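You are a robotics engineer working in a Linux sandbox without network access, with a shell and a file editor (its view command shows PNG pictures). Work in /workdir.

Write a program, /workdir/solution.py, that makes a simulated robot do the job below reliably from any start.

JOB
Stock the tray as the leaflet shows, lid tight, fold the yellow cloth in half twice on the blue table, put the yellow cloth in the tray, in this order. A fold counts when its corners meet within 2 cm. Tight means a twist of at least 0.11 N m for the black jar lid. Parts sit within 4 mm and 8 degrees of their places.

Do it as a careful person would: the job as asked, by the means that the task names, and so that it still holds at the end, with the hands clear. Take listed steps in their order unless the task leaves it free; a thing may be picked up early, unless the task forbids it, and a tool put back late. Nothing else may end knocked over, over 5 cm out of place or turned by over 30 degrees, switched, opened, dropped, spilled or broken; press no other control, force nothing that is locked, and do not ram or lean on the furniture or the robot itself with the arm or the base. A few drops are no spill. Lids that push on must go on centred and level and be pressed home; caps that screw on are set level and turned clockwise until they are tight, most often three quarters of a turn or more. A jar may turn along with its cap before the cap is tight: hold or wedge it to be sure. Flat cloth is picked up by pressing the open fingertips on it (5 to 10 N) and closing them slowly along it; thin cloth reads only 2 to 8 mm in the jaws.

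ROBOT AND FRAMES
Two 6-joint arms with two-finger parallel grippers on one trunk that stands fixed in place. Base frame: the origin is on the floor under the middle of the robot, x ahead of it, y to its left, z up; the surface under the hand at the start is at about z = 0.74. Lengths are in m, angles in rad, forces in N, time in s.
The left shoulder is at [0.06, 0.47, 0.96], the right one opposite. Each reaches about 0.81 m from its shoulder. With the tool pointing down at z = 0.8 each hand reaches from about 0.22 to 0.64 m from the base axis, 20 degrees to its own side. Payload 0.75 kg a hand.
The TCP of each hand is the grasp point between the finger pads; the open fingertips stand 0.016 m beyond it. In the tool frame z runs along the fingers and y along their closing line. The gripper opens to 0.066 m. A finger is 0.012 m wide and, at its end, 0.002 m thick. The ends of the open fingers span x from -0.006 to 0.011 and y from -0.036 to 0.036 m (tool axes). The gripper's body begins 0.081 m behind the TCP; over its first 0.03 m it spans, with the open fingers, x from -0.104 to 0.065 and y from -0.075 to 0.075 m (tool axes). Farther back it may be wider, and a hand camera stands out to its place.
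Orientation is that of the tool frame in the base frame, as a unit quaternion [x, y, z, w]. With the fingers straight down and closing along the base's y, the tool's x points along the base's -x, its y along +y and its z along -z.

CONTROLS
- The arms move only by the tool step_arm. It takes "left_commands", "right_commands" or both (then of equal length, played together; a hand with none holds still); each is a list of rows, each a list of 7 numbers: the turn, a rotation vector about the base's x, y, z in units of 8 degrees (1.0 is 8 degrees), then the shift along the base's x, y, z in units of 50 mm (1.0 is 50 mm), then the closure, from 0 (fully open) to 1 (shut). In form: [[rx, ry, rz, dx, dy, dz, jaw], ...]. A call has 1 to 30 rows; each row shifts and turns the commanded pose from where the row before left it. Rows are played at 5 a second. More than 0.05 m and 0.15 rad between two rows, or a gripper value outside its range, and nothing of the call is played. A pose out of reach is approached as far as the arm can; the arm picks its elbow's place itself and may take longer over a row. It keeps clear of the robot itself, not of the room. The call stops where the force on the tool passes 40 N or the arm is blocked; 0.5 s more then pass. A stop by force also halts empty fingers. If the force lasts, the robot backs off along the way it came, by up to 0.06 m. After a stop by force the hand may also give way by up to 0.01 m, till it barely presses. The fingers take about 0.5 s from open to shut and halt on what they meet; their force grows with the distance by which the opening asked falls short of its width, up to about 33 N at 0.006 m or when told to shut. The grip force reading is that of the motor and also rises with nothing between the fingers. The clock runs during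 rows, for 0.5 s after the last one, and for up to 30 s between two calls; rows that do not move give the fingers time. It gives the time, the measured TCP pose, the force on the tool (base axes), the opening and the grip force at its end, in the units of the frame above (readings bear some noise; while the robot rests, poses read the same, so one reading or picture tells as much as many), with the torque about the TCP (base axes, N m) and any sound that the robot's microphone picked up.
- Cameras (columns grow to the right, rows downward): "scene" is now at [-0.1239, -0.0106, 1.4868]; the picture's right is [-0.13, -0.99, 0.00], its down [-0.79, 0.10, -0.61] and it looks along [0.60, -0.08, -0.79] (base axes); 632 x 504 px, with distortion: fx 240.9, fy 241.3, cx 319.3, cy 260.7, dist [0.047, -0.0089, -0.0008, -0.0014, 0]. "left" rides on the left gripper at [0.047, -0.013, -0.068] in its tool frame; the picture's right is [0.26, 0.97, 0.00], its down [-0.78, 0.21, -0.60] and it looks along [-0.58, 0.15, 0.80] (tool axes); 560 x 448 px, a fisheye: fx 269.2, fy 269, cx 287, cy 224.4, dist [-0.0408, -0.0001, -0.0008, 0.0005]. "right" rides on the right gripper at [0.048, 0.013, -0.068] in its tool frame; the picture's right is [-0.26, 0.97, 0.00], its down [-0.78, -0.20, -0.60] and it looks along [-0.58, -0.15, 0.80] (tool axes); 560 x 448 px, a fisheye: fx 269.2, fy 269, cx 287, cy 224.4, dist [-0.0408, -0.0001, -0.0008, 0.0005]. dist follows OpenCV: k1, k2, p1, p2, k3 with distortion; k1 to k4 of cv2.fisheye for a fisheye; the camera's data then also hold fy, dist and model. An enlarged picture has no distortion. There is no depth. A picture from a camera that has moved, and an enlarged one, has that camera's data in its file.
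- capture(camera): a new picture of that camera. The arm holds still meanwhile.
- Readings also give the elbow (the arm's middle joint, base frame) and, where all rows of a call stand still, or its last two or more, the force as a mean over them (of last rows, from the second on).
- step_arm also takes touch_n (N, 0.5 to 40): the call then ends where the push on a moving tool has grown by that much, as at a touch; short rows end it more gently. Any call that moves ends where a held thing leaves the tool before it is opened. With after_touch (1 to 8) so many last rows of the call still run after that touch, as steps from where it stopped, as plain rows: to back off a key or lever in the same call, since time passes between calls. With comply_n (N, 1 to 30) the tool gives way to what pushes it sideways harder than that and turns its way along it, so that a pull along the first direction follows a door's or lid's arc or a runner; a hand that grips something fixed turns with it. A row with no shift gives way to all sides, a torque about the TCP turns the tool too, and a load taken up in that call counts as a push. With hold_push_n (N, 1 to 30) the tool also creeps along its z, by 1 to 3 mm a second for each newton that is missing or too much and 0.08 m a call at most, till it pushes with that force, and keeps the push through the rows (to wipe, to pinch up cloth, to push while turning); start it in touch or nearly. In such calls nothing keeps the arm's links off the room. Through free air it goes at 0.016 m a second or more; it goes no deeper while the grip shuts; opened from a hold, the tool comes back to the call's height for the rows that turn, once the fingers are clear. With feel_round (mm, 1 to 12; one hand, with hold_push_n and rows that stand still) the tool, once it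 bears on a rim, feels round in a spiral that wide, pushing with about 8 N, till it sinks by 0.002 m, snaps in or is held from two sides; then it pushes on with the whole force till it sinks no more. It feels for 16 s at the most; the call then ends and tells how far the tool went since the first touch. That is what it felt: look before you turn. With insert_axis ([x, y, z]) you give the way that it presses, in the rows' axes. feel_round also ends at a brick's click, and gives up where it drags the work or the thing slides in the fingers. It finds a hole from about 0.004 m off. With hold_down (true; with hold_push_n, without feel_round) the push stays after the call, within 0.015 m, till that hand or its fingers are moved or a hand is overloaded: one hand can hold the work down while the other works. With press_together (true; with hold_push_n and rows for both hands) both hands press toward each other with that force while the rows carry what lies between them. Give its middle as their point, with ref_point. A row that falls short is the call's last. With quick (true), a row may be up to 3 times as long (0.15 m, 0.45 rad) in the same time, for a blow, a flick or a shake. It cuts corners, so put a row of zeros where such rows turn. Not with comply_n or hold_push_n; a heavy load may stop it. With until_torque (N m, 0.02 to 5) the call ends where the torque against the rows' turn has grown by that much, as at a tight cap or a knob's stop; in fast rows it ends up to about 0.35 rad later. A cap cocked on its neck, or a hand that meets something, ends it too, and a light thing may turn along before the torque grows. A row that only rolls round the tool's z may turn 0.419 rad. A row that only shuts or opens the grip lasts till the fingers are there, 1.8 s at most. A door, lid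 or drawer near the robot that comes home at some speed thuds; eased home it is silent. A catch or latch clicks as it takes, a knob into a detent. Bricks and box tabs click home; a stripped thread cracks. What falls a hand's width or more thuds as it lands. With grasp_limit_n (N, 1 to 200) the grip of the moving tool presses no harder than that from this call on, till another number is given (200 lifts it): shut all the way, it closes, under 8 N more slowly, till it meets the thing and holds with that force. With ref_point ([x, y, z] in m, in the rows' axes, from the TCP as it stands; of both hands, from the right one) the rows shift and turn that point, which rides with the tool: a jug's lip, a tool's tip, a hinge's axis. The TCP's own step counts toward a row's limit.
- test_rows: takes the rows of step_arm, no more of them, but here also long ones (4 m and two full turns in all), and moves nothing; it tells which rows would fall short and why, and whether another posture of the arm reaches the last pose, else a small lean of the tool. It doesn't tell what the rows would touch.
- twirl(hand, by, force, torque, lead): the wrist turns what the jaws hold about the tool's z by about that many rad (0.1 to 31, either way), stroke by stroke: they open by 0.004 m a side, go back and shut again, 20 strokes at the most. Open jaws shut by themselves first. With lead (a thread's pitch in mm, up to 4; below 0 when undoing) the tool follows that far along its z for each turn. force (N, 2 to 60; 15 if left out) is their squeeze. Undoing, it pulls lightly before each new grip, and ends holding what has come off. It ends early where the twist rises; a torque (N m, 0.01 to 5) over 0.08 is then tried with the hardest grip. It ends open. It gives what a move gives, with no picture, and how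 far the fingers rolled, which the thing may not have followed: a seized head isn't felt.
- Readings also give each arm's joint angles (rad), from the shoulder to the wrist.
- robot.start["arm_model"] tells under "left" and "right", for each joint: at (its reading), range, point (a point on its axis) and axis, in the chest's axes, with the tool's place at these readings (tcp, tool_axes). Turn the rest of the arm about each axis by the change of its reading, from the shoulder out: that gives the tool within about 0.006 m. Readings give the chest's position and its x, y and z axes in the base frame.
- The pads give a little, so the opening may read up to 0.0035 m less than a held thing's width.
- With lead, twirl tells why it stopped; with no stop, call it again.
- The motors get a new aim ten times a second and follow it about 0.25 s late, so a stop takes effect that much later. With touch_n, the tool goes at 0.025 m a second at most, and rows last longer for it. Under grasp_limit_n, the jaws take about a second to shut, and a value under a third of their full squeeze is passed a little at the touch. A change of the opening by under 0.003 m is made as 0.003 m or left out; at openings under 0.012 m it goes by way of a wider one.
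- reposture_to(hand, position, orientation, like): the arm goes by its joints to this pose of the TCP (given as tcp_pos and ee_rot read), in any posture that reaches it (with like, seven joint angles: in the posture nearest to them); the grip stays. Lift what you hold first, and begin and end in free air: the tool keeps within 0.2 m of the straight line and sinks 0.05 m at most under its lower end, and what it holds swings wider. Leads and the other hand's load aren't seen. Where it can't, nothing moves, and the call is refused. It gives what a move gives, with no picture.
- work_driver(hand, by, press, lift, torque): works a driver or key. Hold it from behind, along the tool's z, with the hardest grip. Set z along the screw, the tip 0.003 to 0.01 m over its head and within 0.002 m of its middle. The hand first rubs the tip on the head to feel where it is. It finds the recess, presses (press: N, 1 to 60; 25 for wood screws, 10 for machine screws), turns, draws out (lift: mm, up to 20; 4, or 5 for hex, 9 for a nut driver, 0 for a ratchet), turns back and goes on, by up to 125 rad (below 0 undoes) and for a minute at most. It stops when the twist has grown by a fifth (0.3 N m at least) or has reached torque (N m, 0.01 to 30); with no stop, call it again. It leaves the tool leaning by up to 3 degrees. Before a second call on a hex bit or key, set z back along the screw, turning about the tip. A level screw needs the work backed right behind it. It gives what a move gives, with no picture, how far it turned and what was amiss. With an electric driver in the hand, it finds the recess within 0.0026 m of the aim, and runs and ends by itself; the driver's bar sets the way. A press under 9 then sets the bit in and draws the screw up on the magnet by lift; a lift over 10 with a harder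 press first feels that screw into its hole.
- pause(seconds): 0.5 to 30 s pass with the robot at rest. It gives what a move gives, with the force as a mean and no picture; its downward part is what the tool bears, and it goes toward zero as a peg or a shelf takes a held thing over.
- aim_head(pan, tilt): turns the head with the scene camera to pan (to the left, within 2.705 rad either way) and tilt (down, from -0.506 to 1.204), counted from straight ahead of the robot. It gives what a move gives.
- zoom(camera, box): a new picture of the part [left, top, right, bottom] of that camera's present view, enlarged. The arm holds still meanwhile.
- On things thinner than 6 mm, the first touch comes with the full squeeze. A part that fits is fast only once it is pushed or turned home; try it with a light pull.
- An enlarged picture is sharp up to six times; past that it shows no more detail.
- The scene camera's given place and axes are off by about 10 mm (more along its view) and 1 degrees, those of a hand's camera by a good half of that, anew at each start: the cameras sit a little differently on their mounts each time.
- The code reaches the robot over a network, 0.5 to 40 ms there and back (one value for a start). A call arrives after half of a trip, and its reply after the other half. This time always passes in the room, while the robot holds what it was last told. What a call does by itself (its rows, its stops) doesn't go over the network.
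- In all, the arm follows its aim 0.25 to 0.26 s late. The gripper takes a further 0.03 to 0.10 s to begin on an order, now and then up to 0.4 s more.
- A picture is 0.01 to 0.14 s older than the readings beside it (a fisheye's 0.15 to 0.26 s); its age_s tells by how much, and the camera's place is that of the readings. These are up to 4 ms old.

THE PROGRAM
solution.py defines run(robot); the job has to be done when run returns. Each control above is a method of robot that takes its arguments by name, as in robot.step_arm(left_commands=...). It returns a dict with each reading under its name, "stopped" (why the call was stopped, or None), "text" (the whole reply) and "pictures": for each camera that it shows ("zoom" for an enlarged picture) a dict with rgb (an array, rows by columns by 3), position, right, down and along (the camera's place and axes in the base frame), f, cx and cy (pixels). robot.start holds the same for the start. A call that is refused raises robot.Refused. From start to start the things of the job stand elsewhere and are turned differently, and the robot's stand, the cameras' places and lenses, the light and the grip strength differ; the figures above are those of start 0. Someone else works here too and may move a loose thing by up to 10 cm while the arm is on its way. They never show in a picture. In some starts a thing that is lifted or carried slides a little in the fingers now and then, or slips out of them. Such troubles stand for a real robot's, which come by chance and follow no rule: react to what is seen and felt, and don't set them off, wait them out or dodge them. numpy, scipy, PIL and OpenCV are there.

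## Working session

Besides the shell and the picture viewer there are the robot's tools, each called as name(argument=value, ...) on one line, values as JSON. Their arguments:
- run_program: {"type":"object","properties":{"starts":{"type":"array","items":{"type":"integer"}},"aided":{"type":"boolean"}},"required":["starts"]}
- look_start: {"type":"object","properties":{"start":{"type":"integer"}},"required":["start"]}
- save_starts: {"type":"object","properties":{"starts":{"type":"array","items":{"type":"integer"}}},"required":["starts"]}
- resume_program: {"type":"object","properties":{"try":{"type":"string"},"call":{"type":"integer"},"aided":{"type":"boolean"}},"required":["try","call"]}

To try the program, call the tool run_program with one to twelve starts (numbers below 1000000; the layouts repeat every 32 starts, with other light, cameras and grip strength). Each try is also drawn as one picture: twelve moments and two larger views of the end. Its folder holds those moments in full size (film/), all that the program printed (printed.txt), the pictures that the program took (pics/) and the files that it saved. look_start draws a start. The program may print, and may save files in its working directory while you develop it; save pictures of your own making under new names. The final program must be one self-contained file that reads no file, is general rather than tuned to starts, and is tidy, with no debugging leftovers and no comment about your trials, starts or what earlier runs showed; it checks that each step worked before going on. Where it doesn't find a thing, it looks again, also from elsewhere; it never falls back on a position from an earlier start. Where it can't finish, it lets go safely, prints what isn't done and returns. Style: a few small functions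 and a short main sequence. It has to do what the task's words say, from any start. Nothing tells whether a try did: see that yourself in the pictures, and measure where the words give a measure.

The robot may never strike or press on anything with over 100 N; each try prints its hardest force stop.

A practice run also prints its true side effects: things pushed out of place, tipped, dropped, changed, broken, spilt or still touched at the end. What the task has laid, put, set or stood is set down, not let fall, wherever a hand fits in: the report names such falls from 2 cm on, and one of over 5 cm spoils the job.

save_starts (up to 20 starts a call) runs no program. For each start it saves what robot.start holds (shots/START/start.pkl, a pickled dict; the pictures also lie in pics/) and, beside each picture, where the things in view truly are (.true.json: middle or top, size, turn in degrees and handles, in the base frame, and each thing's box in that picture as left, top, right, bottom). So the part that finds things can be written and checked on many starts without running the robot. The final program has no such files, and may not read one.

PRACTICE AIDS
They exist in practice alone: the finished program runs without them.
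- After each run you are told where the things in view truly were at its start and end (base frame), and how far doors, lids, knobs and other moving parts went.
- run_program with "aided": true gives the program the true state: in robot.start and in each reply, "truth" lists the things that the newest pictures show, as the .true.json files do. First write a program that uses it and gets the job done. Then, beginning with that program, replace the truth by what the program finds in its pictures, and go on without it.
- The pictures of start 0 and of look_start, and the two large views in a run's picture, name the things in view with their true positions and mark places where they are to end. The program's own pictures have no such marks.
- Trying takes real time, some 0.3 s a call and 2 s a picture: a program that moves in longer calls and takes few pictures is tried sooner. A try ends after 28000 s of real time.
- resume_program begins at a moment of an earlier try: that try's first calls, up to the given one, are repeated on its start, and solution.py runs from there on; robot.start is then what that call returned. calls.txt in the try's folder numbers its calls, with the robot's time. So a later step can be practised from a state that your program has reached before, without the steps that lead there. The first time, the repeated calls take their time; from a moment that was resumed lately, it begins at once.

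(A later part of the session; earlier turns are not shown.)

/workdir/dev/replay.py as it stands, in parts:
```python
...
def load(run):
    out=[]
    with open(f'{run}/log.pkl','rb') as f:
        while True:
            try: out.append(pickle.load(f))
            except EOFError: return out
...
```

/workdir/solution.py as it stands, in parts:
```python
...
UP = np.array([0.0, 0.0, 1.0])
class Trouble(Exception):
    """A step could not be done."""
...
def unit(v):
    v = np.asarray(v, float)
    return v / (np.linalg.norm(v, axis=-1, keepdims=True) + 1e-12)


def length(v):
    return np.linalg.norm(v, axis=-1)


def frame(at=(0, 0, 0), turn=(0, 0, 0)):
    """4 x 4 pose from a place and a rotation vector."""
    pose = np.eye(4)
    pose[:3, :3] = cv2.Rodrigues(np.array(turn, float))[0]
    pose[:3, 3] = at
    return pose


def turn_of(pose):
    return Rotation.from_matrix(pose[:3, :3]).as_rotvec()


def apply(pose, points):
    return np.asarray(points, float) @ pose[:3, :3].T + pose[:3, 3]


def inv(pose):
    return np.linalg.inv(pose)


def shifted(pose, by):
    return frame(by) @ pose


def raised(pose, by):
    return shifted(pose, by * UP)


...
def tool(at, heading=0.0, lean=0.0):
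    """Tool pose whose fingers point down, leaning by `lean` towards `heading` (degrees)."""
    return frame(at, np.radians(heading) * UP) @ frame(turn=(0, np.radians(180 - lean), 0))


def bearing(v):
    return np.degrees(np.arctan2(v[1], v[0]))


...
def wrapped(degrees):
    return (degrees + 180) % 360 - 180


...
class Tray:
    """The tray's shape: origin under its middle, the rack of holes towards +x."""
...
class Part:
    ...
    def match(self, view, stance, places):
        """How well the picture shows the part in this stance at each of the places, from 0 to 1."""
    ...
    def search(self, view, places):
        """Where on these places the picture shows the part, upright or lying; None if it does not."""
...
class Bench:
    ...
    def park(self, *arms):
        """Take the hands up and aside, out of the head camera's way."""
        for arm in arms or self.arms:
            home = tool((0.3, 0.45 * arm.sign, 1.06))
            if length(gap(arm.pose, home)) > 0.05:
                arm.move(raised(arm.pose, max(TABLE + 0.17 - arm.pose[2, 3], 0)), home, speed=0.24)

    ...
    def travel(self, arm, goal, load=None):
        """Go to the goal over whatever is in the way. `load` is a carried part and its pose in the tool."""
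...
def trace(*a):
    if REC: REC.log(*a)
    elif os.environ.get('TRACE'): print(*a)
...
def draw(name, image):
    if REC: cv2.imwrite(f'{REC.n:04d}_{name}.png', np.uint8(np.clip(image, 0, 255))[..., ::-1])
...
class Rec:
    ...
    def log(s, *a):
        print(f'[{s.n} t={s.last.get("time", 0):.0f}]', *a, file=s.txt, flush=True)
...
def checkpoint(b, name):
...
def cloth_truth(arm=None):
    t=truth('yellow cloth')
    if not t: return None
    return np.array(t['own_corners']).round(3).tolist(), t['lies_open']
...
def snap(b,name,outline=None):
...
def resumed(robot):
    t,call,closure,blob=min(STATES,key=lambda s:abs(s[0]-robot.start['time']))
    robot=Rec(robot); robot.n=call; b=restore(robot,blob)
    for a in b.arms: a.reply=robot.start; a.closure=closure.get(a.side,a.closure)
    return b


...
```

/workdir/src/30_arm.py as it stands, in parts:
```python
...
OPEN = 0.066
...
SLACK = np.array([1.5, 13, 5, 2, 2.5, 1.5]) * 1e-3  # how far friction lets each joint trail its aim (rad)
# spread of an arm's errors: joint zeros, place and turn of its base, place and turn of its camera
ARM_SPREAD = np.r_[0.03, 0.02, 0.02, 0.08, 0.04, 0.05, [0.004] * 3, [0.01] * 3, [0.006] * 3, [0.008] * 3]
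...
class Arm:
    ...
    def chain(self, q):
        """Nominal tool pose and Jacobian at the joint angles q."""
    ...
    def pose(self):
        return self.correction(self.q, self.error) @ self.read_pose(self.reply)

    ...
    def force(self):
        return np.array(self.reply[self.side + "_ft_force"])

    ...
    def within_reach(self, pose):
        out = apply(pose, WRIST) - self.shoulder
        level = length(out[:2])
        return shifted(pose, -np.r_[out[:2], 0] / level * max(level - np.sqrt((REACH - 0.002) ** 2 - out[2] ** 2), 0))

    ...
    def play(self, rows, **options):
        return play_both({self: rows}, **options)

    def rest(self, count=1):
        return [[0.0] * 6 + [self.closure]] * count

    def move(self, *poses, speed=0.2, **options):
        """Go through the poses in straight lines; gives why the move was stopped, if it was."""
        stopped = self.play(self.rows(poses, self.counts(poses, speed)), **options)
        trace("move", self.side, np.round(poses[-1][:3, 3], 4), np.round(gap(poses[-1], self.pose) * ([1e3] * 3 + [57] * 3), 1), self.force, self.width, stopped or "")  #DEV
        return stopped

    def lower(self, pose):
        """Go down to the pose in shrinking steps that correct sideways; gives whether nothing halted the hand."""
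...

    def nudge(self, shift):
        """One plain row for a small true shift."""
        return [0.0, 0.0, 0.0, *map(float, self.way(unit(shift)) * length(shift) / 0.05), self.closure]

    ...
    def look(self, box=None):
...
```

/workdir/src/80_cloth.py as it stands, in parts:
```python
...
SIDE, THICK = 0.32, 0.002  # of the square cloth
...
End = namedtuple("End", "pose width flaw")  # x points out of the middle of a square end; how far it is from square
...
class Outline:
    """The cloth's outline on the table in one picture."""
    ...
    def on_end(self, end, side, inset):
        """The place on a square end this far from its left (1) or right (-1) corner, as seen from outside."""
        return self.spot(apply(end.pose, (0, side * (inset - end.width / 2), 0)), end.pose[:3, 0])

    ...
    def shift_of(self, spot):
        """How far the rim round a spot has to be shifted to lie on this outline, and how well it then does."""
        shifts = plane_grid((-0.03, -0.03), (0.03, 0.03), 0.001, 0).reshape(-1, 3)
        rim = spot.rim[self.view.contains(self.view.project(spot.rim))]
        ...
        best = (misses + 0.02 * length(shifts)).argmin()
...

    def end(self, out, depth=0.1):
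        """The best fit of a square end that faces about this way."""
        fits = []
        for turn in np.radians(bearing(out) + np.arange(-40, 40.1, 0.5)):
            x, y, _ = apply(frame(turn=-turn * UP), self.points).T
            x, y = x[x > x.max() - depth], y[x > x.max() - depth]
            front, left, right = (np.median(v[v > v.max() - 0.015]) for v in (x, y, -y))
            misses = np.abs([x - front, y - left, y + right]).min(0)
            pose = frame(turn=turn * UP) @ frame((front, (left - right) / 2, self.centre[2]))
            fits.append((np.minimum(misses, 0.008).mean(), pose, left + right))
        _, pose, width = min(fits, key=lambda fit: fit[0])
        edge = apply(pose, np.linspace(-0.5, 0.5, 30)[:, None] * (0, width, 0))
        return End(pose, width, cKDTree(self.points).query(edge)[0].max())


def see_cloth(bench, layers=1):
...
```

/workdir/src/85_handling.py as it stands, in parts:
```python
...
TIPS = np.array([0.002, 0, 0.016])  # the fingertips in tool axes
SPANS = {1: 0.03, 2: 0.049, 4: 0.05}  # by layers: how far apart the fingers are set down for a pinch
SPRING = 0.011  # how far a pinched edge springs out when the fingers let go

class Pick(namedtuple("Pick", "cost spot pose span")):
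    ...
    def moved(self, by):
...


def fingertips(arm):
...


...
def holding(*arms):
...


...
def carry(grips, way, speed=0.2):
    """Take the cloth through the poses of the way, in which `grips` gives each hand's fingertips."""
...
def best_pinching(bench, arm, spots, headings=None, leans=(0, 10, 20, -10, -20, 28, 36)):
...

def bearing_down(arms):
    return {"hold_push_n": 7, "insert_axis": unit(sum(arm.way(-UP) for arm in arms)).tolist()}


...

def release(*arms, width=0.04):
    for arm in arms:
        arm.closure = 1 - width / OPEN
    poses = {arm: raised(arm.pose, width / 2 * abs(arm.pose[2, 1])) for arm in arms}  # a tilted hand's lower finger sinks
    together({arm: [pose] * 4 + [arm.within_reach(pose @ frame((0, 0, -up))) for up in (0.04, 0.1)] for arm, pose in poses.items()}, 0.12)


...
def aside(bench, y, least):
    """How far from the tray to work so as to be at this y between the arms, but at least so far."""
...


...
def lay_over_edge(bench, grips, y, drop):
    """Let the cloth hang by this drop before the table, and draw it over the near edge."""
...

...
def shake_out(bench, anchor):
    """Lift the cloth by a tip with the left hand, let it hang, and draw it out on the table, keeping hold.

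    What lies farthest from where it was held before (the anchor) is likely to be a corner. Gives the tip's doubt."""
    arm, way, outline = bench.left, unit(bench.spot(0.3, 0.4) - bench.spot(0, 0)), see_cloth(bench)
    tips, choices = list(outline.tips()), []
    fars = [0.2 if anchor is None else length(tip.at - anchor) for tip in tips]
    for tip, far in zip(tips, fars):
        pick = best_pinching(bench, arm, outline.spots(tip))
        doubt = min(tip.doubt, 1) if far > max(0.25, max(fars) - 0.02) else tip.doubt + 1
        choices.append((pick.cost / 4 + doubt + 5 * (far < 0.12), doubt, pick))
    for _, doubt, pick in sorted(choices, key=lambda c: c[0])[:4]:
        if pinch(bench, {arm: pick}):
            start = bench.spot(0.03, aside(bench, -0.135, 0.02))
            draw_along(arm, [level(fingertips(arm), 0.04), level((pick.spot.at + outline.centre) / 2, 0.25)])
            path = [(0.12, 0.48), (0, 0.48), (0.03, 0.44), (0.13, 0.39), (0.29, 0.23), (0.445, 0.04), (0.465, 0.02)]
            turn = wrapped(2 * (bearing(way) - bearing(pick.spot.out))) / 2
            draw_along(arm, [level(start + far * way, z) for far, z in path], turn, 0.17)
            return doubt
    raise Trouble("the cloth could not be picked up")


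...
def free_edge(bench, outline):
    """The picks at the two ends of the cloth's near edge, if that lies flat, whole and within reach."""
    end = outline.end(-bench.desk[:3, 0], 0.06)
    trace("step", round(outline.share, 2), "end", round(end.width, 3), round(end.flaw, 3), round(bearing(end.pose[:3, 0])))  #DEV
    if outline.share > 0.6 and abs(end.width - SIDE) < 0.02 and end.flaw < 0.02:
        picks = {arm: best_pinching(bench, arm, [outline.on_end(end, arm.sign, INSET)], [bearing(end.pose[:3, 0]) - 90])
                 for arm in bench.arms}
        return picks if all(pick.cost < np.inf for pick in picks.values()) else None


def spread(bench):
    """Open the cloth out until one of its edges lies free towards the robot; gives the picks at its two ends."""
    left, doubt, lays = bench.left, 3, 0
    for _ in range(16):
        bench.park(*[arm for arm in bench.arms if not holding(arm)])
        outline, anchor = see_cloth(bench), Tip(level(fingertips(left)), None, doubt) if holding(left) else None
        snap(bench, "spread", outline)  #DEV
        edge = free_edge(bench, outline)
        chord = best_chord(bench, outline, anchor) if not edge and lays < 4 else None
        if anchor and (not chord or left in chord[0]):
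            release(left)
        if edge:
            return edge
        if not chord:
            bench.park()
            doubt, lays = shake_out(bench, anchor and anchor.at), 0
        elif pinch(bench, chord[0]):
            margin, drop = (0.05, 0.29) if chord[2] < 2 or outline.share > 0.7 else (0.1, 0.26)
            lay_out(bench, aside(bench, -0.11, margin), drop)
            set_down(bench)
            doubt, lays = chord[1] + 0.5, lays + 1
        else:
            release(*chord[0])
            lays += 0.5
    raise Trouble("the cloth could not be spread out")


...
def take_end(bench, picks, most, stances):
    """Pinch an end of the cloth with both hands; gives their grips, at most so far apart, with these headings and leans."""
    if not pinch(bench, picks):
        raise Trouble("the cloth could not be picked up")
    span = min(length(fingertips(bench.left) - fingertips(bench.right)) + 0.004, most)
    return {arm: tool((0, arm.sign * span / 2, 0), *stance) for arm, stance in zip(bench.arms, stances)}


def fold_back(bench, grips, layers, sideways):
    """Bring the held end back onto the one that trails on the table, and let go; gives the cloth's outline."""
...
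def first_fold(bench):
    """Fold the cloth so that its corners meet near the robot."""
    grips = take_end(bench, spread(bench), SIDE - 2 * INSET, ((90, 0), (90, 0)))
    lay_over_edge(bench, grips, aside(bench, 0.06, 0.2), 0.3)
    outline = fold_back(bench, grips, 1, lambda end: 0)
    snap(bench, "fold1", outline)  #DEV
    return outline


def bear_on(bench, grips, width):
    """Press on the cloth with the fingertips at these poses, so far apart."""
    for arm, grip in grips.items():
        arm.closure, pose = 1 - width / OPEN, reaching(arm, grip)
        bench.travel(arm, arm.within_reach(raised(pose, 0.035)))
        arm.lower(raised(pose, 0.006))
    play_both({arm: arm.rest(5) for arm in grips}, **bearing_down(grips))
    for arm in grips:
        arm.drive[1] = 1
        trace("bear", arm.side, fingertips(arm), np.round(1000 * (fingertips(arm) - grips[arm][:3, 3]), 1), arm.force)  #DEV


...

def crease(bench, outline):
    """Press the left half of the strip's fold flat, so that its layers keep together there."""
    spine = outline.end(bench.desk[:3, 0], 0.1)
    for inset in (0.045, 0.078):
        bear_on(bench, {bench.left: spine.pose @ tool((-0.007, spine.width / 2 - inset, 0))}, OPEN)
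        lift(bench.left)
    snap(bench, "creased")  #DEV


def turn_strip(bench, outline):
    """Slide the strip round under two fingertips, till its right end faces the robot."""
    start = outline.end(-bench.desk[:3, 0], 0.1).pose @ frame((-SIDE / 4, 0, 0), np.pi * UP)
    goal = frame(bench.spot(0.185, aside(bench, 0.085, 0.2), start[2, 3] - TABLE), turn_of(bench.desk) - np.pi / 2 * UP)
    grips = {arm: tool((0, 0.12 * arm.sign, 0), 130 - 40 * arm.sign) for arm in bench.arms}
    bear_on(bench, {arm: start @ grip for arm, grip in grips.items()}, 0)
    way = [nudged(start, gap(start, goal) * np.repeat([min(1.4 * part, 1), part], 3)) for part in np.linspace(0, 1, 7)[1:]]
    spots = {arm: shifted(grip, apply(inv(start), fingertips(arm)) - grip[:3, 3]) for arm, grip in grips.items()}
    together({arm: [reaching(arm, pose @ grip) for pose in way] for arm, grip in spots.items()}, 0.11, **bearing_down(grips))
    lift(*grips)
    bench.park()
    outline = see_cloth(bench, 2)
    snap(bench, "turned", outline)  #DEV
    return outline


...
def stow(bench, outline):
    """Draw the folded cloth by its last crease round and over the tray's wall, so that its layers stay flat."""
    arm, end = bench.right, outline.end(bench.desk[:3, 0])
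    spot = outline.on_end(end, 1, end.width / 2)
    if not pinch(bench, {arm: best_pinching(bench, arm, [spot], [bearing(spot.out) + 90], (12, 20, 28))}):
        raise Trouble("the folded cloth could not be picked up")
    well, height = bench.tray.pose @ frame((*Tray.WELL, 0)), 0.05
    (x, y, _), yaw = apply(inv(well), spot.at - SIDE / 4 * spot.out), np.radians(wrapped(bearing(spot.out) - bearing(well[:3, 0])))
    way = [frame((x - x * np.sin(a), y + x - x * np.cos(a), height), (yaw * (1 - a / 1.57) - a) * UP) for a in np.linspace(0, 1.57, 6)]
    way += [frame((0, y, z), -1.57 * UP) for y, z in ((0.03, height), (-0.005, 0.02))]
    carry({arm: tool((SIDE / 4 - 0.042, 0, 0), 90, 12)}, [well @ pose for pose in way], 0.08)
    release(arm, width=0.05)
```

```bash
cd /workdir && python3 - <<'E'
s=open('src/30_arm.py').read()
s=s.replace('''# spread of an arm's errors''','''STIFFNESS = np.array([60, 265, 227, 10, 37, 10])  # of each joint (N m/rad)
# spread of an arm's errors''')
s=s.replace('''    def nudge(self, shift):''','''    def give(self, force):
        """How far beyond a thing the tool must be aimed to push on it with this force."""
        slopes = self.chain(self.q)[1][:3]
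        return slopes @ (force @ slopes / STIFFNESS)

    def nudge(self, shift):''')
open('src/30_arm.py','w').write(s)

s=open('src/80_cloth.py').read()
s=s.replace('''        edge = apply(pose, np.linspace(-0.5, 0.5, 30)[:, None] * (0, width, 0))
        return End(pose, width, cKDTree(self.points).query(edge)[0].max())''','''        edge = np.linspace([(0, -width / 2, 0), (-0.04, -width / 2, 0), (-0.04, width / 2, 0)], (0, width / 2, 0), 30)
        edge[:, 1] = edge[0, 1]
        return End(pose, width, cKDTree(self.points).query(apply(pose, edge))[0].max())''')
s=s.replace('''        edge = np.linspace([(0, -width / 2, 0), (-0.04, -width / 2, 0), (-0.04, width / 2, 0)], (0, width / 2, 0), 30)
        edge[:, 1] = edge[0, 1]
''','''        edge = [(0, y, 0) for y in np.linspace(-width, width, 30) / 2] + [(-0.035, y / 2, 0) for y in (-width, width)]
''')
open('src/80_cloth.py','w').write(s)

s=open('src/85_handling.py').read()
a=s.index('def bearing_down('); z=s.index('def release(')
s=s[:a]+'''def bearing_down(*arms):
    """Options of a move that presses straight down, for which the soft arms must be aimed aslant."""
    return {"hold_push_n": 6, "insert_axis": unit(sum(unit(arm.give(-UP)) for arm in arms)).tolist()}


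def sweep(arm, spot):
    """Bear down on the open fingertips and close them, while the inner one keeps its place and the outer one the table."""
    arm.play(arm.rest(5), **bearing_down(arm))
    start, span, arm.drive[1] = arm.pose, arm.width, 1
    inward, rise = np.array([0, -np.sign(start[:3, 1] @ spot.out), 0]) / 2, THICK * (spot.layers - 0.4)
    pivot = frame(apply(start, TIPS + span * inward) + arm.give(-PRELOAD * spot.out))
    widths = np.linspace(span, 0, 10)
    rolls = [rise * (1 / max(width, 0.018) - 1 / span) * np.cross(UP, spot.out) for width in widths]
    poses = [pivot @ frame(turn=roll) @ frame(turn=turn_of(start)) @ frame(-TIPS - width * inward) for width, roll in zip(widths, rolls)]
    rows, arm.closure = arm.rows(poses + poses[-1:], [1] * 11), 1.0
    rows = [row[:6] + [float(1 - width / OPEN)] for row, width in zip(rows, [span, *widths])]
    stopped = arm.play(rows + arm.rest(2), **bearing_down(arm))
    trace("sweep", arm.side, arm.width, "moved", np.round(1000 * (fingertips(arm) - apply(start, TIPS)), 1), "of", round(500 * span), arm.force, (stopped or "")[:40])  #DEV
    return stopped


def pinch(bench, arm, pick):
    """Pinch the cloth up where the hand's camera finds the spot; gives whether the hand holds it."""
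    for attempt in range(3 * (pick.cost < np.inf)):
        arm.closure = 1 - pick.span / OPEN
        bench.travel(arm, arm.within_reach(pick.pose @ frame((0, 0, -0.09))))
        radius = length(pick.spot.rim - pick.spot.at).max() + 0.06
        shift, miss = Outline(bench, arm.look(), pick.spot.at, radius, pick.spot.layers).shift_of(pick.spot)
        trace("spot", arm.side, pick.spot.at, np.round(shift * 1000), round(miss * 1000, 1))  #DEV
        pick = pick.moved(shift)
        arm.move(raised(pick.pose, 0.03))
        arm.lower(shifted(pick.pose, unit(arm.give(UP)) * (0.004 + 0.001 * pick.spot.layers)))
        if sweep(arm, pick.spot):
            sweep(arm, pick.spot)
        trace("off", np.round(1000 * (fingertips(arm) - apply(pick.pose, TIPS) + pick.span / 2 * pick.spot.out), 1))  #DEV
        arm.move(raised(arm.pose, 0.01), speed=0.1)
        arm.look(); trace("pinch", arm.side, pick.spot.at, round(bearing(pick.spot.out)), np.round(pick.pose[:3, 2], 2), "width", arm.width, attempt, "tips", fingertips(arm), "truth", cloth_truth(arm))  #DEV
        if holding(arm):
            return True
        release(arm, width=pick.span)
        pick = pick.moved(-0.006 * pick.spot.out)
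    return False


def pinch_all(bench, picks):
    return all(pinch(bench, arm, pick) for arm, pick in picks.items())


'''+s[z:]
s=s.replace("SPRING = 0.011 ","PRELOAD = 2\nSPRING = 0.011 ")
s=s.replace("if pinch(bench, {arm: pick}):","if pinch(bench, arm, pick):")
s=s.replace("elif pinch(bench, chord[0]):","elif pinch_all(bench, chord[0]):")
s=s.replace("    if not pinch(bench, picks):","    if not pinch_all(bench, picks):")
s=s.replace("if not pinch(bench, {arm: best_pinching(bench, arm, [spot], [bearing(spot.out) + 90], (12, 20, 28))}):","if not pinch(bench, arm, best_pinching(bench, arm, [spot], [bearing(spot.out) + 90], (12, 20, 28))):")
s=s.replace("**bearing_down(grips)","**bearing_down(*grips)")
s=s.replace("[bearing(end.pose[:3, 0]) - 90])\n                 for arm in bench.arms}","[bearing(end.pose[:3, 0]) + 90 * arm.sign])\n                 for arm in bench.arms}")
s=s.replace("((90, 0), (90, 0)))","((-90, 0), (90, 0)))")
a=s.index('def crease('); z=s.index('def turn_strip(')
s=s[:a]+s[z:]
open('src/85_handling.py','w').write(s)
E
cat > exp/fold3.py <<'E'
VARIANT={'limit':4000,'span':0.049,'inset':0.026,'stow':0.04,'e':0.0}
def second_fold(bench, outline):
    left,right=bench.arms
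    end, insets = outline.end(-bench.desk[:3, 0], 0.25), (VARIANT['inset'], 0.013)
    ahead=bearing(end.pose[:3, 0]) + 180
    trace("strip", round(outline.share, 3), round(end.width, 3), round(end.flaw, 3), round(bearing(end.pose[:3, 0])), end.pose[:3, 3].round(4))
    SPANS[2]=VARIANT['span']
    if not pinch(bench,left,best_pinching(bench, left, [outline.on_end(end, 1, insets[0])], [ahead+90],(0,-6))): raise Trouble('missed')
    left.move(tool(fingertips(left),ahead+90,-26)@frame(-TIPS),speed=0.15)
    SPANS[2]=0.049
    if not pinch(bench,right,best_pinching(bench, right, [outline.on_end(end, -1, insets[1])], [ahead-90],(-8,-14,-20,-26))): raise Trouble('missed')
    span = min(length((fingertips(left) - fingertips(right))@end.pose[:3,1:2]) + 0.004, SIDE/2-sum(insets))
    grips={arm: tool((0, arm.sign * span / 2, 0), 90*arm.sign,-18) for arm in bench.arms}
    snap(bench, "gathered")
    lay_over_edge(bench,grips,aside(bench, -0.01, 0.115),0.285)
    v=bench.look(bench.spot(0.05,aside(bench, -0.01, 0.115)),0.09); trace('laid',(0,),cloth_truth(),[a.width for a in bench.arms]); draw('laid',v.rgb)
    global SPRING
    SPRING=0.014
    grips[left]=frame((VARIANT['span']-0.049,0,0))@grips[left]
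    outline = fold_back(bench, grips, 2, lambda end: end.width / 2 - insets[0] - 0.005 - grips[left][1, 3])
    snap(bench, "fold2", outline)
    return outline
def stow(bench, outline):
    arm, end = bench.right, outline.end(bench.desk[:3, 0])
    spot = outline.on_end(end, 1, end.width / 2); SPANS[4]=VARIANT['stow']
    if not pinch(bench, arm, best_pinching(bench, arm, [spot], [bearing(spot.out) + 90], (12, 20, 28))): raise Trouble('missed')
    snap(bench,'stow1')
    well, height = bench.tray.pose @ frame((*Tray.WELL, 0)), 0.05
    (x, y, _), yaw = apply(inv(well), spot.at - SIDE / 4 * spot.out), np.radians(wrapped(bearing(spot.out) - bearing(well[:3, 0])))
    way = [frame((x - x * np.sin(a), y + x - x * np.cos(a), height), (yaw * (1 - a / 1.57) - a) * UP) for a in np.linspace(0, 1.57, 6)]
    way += [frame((0, y, z), -1.57 * UP) for y, z in ((0.03, height), (-0.005, 0.02))]
    g={arm: tool((SIDE / 4 - SPANS[4]+0.008, 0, 0), 90, 12)}
    for part in (way[:6],way[6:7],way[7:]):
        carry(g, [well @ pose for pose in part], 0.08); snap(bench,'stow2')
    release(arm, width=0.05)
def run(robot):
    b=resumed(robot); trace('variant',VARIANT)
    try:
        o=see_cloth(b,2); snap(b,'turned',o); o=second_fold(b,o); checkpoint(b,'fold2')
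        stow(b,o); b.park(); snap(b,'end')
    except Trouble as e:
        print(e); trace('trouble',e); snap(b,'trouble')
E
cat > dev/lays.py <<'E'
import sys,glob,re,numpy as np
from numpy import array
np.set_printoptions(precision=0,suppress=True,linewidth=200)
import json,os
TOPS='/workdir/dev/tops.json'; tops=json.load(open(TOPS)) if os.path.exists(TOPS) else {}
only=os.environ.get('ONLY','turned gathered fold2 patted stow1 stow2 end').split()
for run in sys.argv[1:]:
  for d in sorted(glob.glob(f'/workdir/runs/{run}_*'),key=lambda s:(s.split('/')[-1][:3],int(re.search(r'start(\d+)',s).group(1)))):
    lay=None; strip=False
    for l in open(d+'/log.txt'):
        if '] variant' in l: lay=None; strip=False; var=l.split('variant')[1].strip()
        if '] trouble' in l: print(d.split('/')[-1],l.strip()[:80])
        if strip and ('] sweep' in l): sw=l.split('] ',1)[1].strip()[6:]
        if strip and ('] off' in l) and 'sweep' in only: print('       ',sw,l.split('] ',1)[1].strip())
        m=re.match(r'\[(\d+) t=(\d+)\] snap (\w+) \((\[\[.*?\]\]), ([\d.]+)\)',l)
        if m:
            name,c=m.group(3),np.array(eval(m.group(4)))*1000
            if name=='lay' and not strip: lay=c
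            if name=='turned':
                strip=True; key=str(np.round(c[:,:2].mean(0)/3)); 
                if lay is not None: top=[int(k) for k in np.argsort(-lay[:,2])[:2]]; tops[m.group(1)+d.split('start')[1]]=top
                else: top=next((tops[k] for k in (str(int(m.group(1))-j)+re.search(r'start(\d+)',d).group(1) for j in (1,2,3)) if k in tops),None) or [int(k) for k in np.argsort(-c[:,2])[:2]]
                bot=[k for k in range(4) if k not in top]
                nt,ft=sorted(top,key=lambda k:c[k,0]); nb,fb=sorted(bot,key=lambda k:c[k,0]); print(d.split('/')[-1],var); f0=c[ft]-c[fb]
            if name in only and strip:
                two=max(np.linalg.norm(c[i,:2]-c[j,:2]) for i in range(4) for j in range(4)); three=max(np.linalg.norm(c[i]-c[j]) for i in range(4) for j in range(4))
                print(f'  {m.group(1)} {name:9s} near',c[nt]-c[nb],' far',c[ft]-c[fb],' n-f',(c[nt]+c[nb]-c[ft]-c[fb])/2,*((round(two),round(three)) if two<99 else ()),*re.findall(r'\]\), (0\.\d+)\)',l))
        m=re.match(r'\[(\d+) t=(\d+)\] (laid) (\(.*?\)) \((\[\[.*?\]\]), ([\d.]+)\)(.*)',l)
        if m:
            c=np.array(eval(m.group(5)))*1000
            print(f'  {m.group(1)} laid      near',c[nt]-c[nb],' far',c[ft]-c[fb],'WEDGE',round((c[ft]-c[fb]-f0)[1]),'skew',round((c[nb]-(c[ft]+c[fb])/2)[1]),m.group(7)[-17:])
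json.dump(tops,open(TOPS,'w'))
E
python3 dev/lays.py 032 033 >/dev/null; cat dev/tops.json; echo
python3 build.py exp/fold3.py 032_start0:198 032_start1:185 032_start2:235 032_start4:212 032_start14:203 032_start19:195 033_start4:173 033_start6:205 033_start9:216 && python3 -c "
import ast;ast.parse(open('solution.py').read())" && cat build.py | head -40
```

```text
{"1980": [2, 3], "1851": [1, 2], "2352": [0, 3], "2543": [3, 2], "2124": [0, 1], "2305": [1, 0], "18511": [2, 1], "27013": [0, 3], "20314": [2, 1], "21918": [3, 0], "19519": [3, 0], "1734": [2, 3], "2056": [1, 0], "2457": [3, 0], "2169": [0, 1], "29410": [1, 0], "18011": [2, 1], "19815": [3, 2], "25716": [3, 0], "22120": [1, 0]}
"""joins src/*.py; `python3 build.py` gives the final program, `python3 build.py exp/x.py` a practice program"""
import sys,glob,re
text=''.join(open(f).read() for f in sorted(glob.glob('/workdir/src/*.py')))
if len(sys.argv)>1:
    text+='\n\n'+open('/workdir/dev/harness.py').read()+'\n\n'+open(sys.argv[1]).read()
    if len(sys.argv)>2:
        import base64,pickle
        states=[]
        for a in sys.argv[2:]:
            folder,calls=a.split(':'); calls=[int(c) for c in calls.split(',')]
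            for call in calls:
                st=[f for f in sorted(glob.glob(f'/workdir/runs/{folder}/*.state')) if int(f.split('/')[-1][:4])<=call][-1]
                f=open(f'/workdir/runs/{folder}/log.pkl','rb'); closure={}
                while True:
                    try: n,name,kw,q=pickle.load(f)
                    except EOFError: break
                    if n>call: break
                    for side in('left','right'):
                        if side+'_commands' in kw: closure[side]=kw[side+'_commands'][-1][6]
                    if 'time' in q: t=q['time']
                states.append((t,call,closure,base64.b64encode(open(st,'rb').read()).decode()))
        text+='\nSTATES=%r\n'%states
    open('/workdir/solution.py','w').write(text)
    open('/workdir/dev/sol.py','w').write(text)
else:
    text=''.join(l for l in text.splitlines(True) if not l.rstrip().endswith('#DEV')).rstrip()+'\n'
    open('/workdir/solution.py','w').write(text)
compile(text,'solution.py','exec')
```

```bash
cd /workdir; ls; ls runs | tail -30; wc -l src/*.py exp/fold3.py; cat exp/fold3.py
```

```text
build.py
dev
exp
mont.py
pics
runs
shots
solution.py
src
start0
tab.py
031_start19
031_start2
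031_start22
031_start4
031_start5
031_start8
032_start0
032_start1
032_start11
032_start13
032_start14
032_start18
032_start19
032_start2
032_start3
032_start4
032_start5
032_start8
033_start0
033_start1
033_start10
033_start11
033_start15
033_start16
033_start17
033_start20
033_start4
033_start6
033_start7
033_start9
   93 src/10_geometry.py
  138 src/20_view.py
  247 src/30_arm.py
   80 src/40_tray.py
  147 src/50_parts.py
  205 src/60_bench.py
  214 src/70_stock.py
  103 src/80_cloth.py
  380 src/85_handling.py
   42 exp/fold3.py
 1649 total
VARIANT={'limit':4000,'span':0.049,'inset':0.026,'stow':0.04,'e':0.0}
def second_fold(bench, outline):
    left,right=bench.arms
    end, insets = outline.end(-bench.desk[:3, 0], 0.25), (VARIANT['inset'], 0.013)
    ahead=bearing(end.pose[:3, 0]) + 180
    trace("strip", round(outline.share, 3), round(end.width, 3), round(end.flaw, 3), round(bearing(end.pose[:3, 0])), end.pose[:3, 3].round(4))
    SPANS[2]=VARIANT['span']
    if not pinch(bench,left,best_pinching(bench, left, [outline.on_end(end, 1, insets[0])], [ahead+90],(0,-6))): raise Trouble('missed')
    left.move(tool(fingertips(left),ahead+90,-26)@frame(-TIPS),speed=0.15)
    SPANS[2]=0.049
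    if not pinch(bench,right,best_pinching(bench, right, [outline.on_end(end, -1, insets[1])], [ahead-90],(-8,-14,-20,-26))): raise Trouble('missed')
    span = min(length((fingertips(left) - fingertips(right))@end.pose[:3,1:2]) + 0.004, SIDE/2-sum(insets))
    grips={arm: tool((0, arm.sign * span / 2, 0), 90*arm.sign,-18) for arm in bench.arms}
    snap(bench, "gathered")
    lay_over_edge(bench,grips,aside(bench, -0.01, 0.115),0.285)
    v=bench.look(bench.spot(0.05,aside(bench, -0.01, 0.115)),0.09); trace('laid',(0,),cloth_truth(),[a.width for a in bench.arms]); draw('laid',v.rgb)
    global SPRING
    SPRING=0.014
    grips[left]=frame((VARIANT['span']-0.049,0,0))@grips[left]
    outline = fold_back(bench, grips, 2, lambda end: end.width / 2 - insets[0] - 0.005 - grips[left][1, 3])
    snap(bench, "fold2", outline)
    return outline
def stow(bench, outline):
    arm, end = bench.right, outline.end(bench.desk[:3, 0])
    spot = outline.on_end(end, 1, end.width / 2); SPANS[4]=VARIANT['stow']
    if not pinch(bench, arm, best_pinching(bench, arm, [spot], [bearing(spot.out) + 90], (12, 20, 28))): raise Trouble('missed')
    snap(bench,'stow1')
    well, height = bench.tray.pose @ frame((*Tray.WELL, 0)), 0.05
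    (x, y, _), yaw = apply(inv(well), spot.at - SIDE / 4 * spot.out), np.radians(wrapped(bearing(spot.out) - bearing(well[:3, 0])))
    way = [frame((x - x * np.sin(a), y + x - x * np.cos(a), height), (yaw * (1 - a / 1.57) - a) * UP) for a in np.linspace(0, 1.57, 6)]
    way += [frame((0, y, z), -1.57 * UP) for y, z in ((0.03, height), (-0.005, 0.02))]
    g={arm: tool((SIDE / 4 - SPANS[4]+0.008, 0, 0), 90, 12)}
    for part in (way[:6],way[6:7],way[7:]):
        carry(g, [well @ pose for pose in part], 0.08); snap(bench,'stow2')
    release(arm, width=0.05)
def run(robot):
    b=resumed(robot); trace('variant',VARIANT)
    try:
        o=see_cloth(b,2); snap(b,'turned',o); o=second_fold(b,o); checkpoint(b,'fold2')
        stow(b,o); b.park(); snap(b,'end')
    except Trouble as e:
        print(e); trace('trouble',e); snap(b,'trouble')
```

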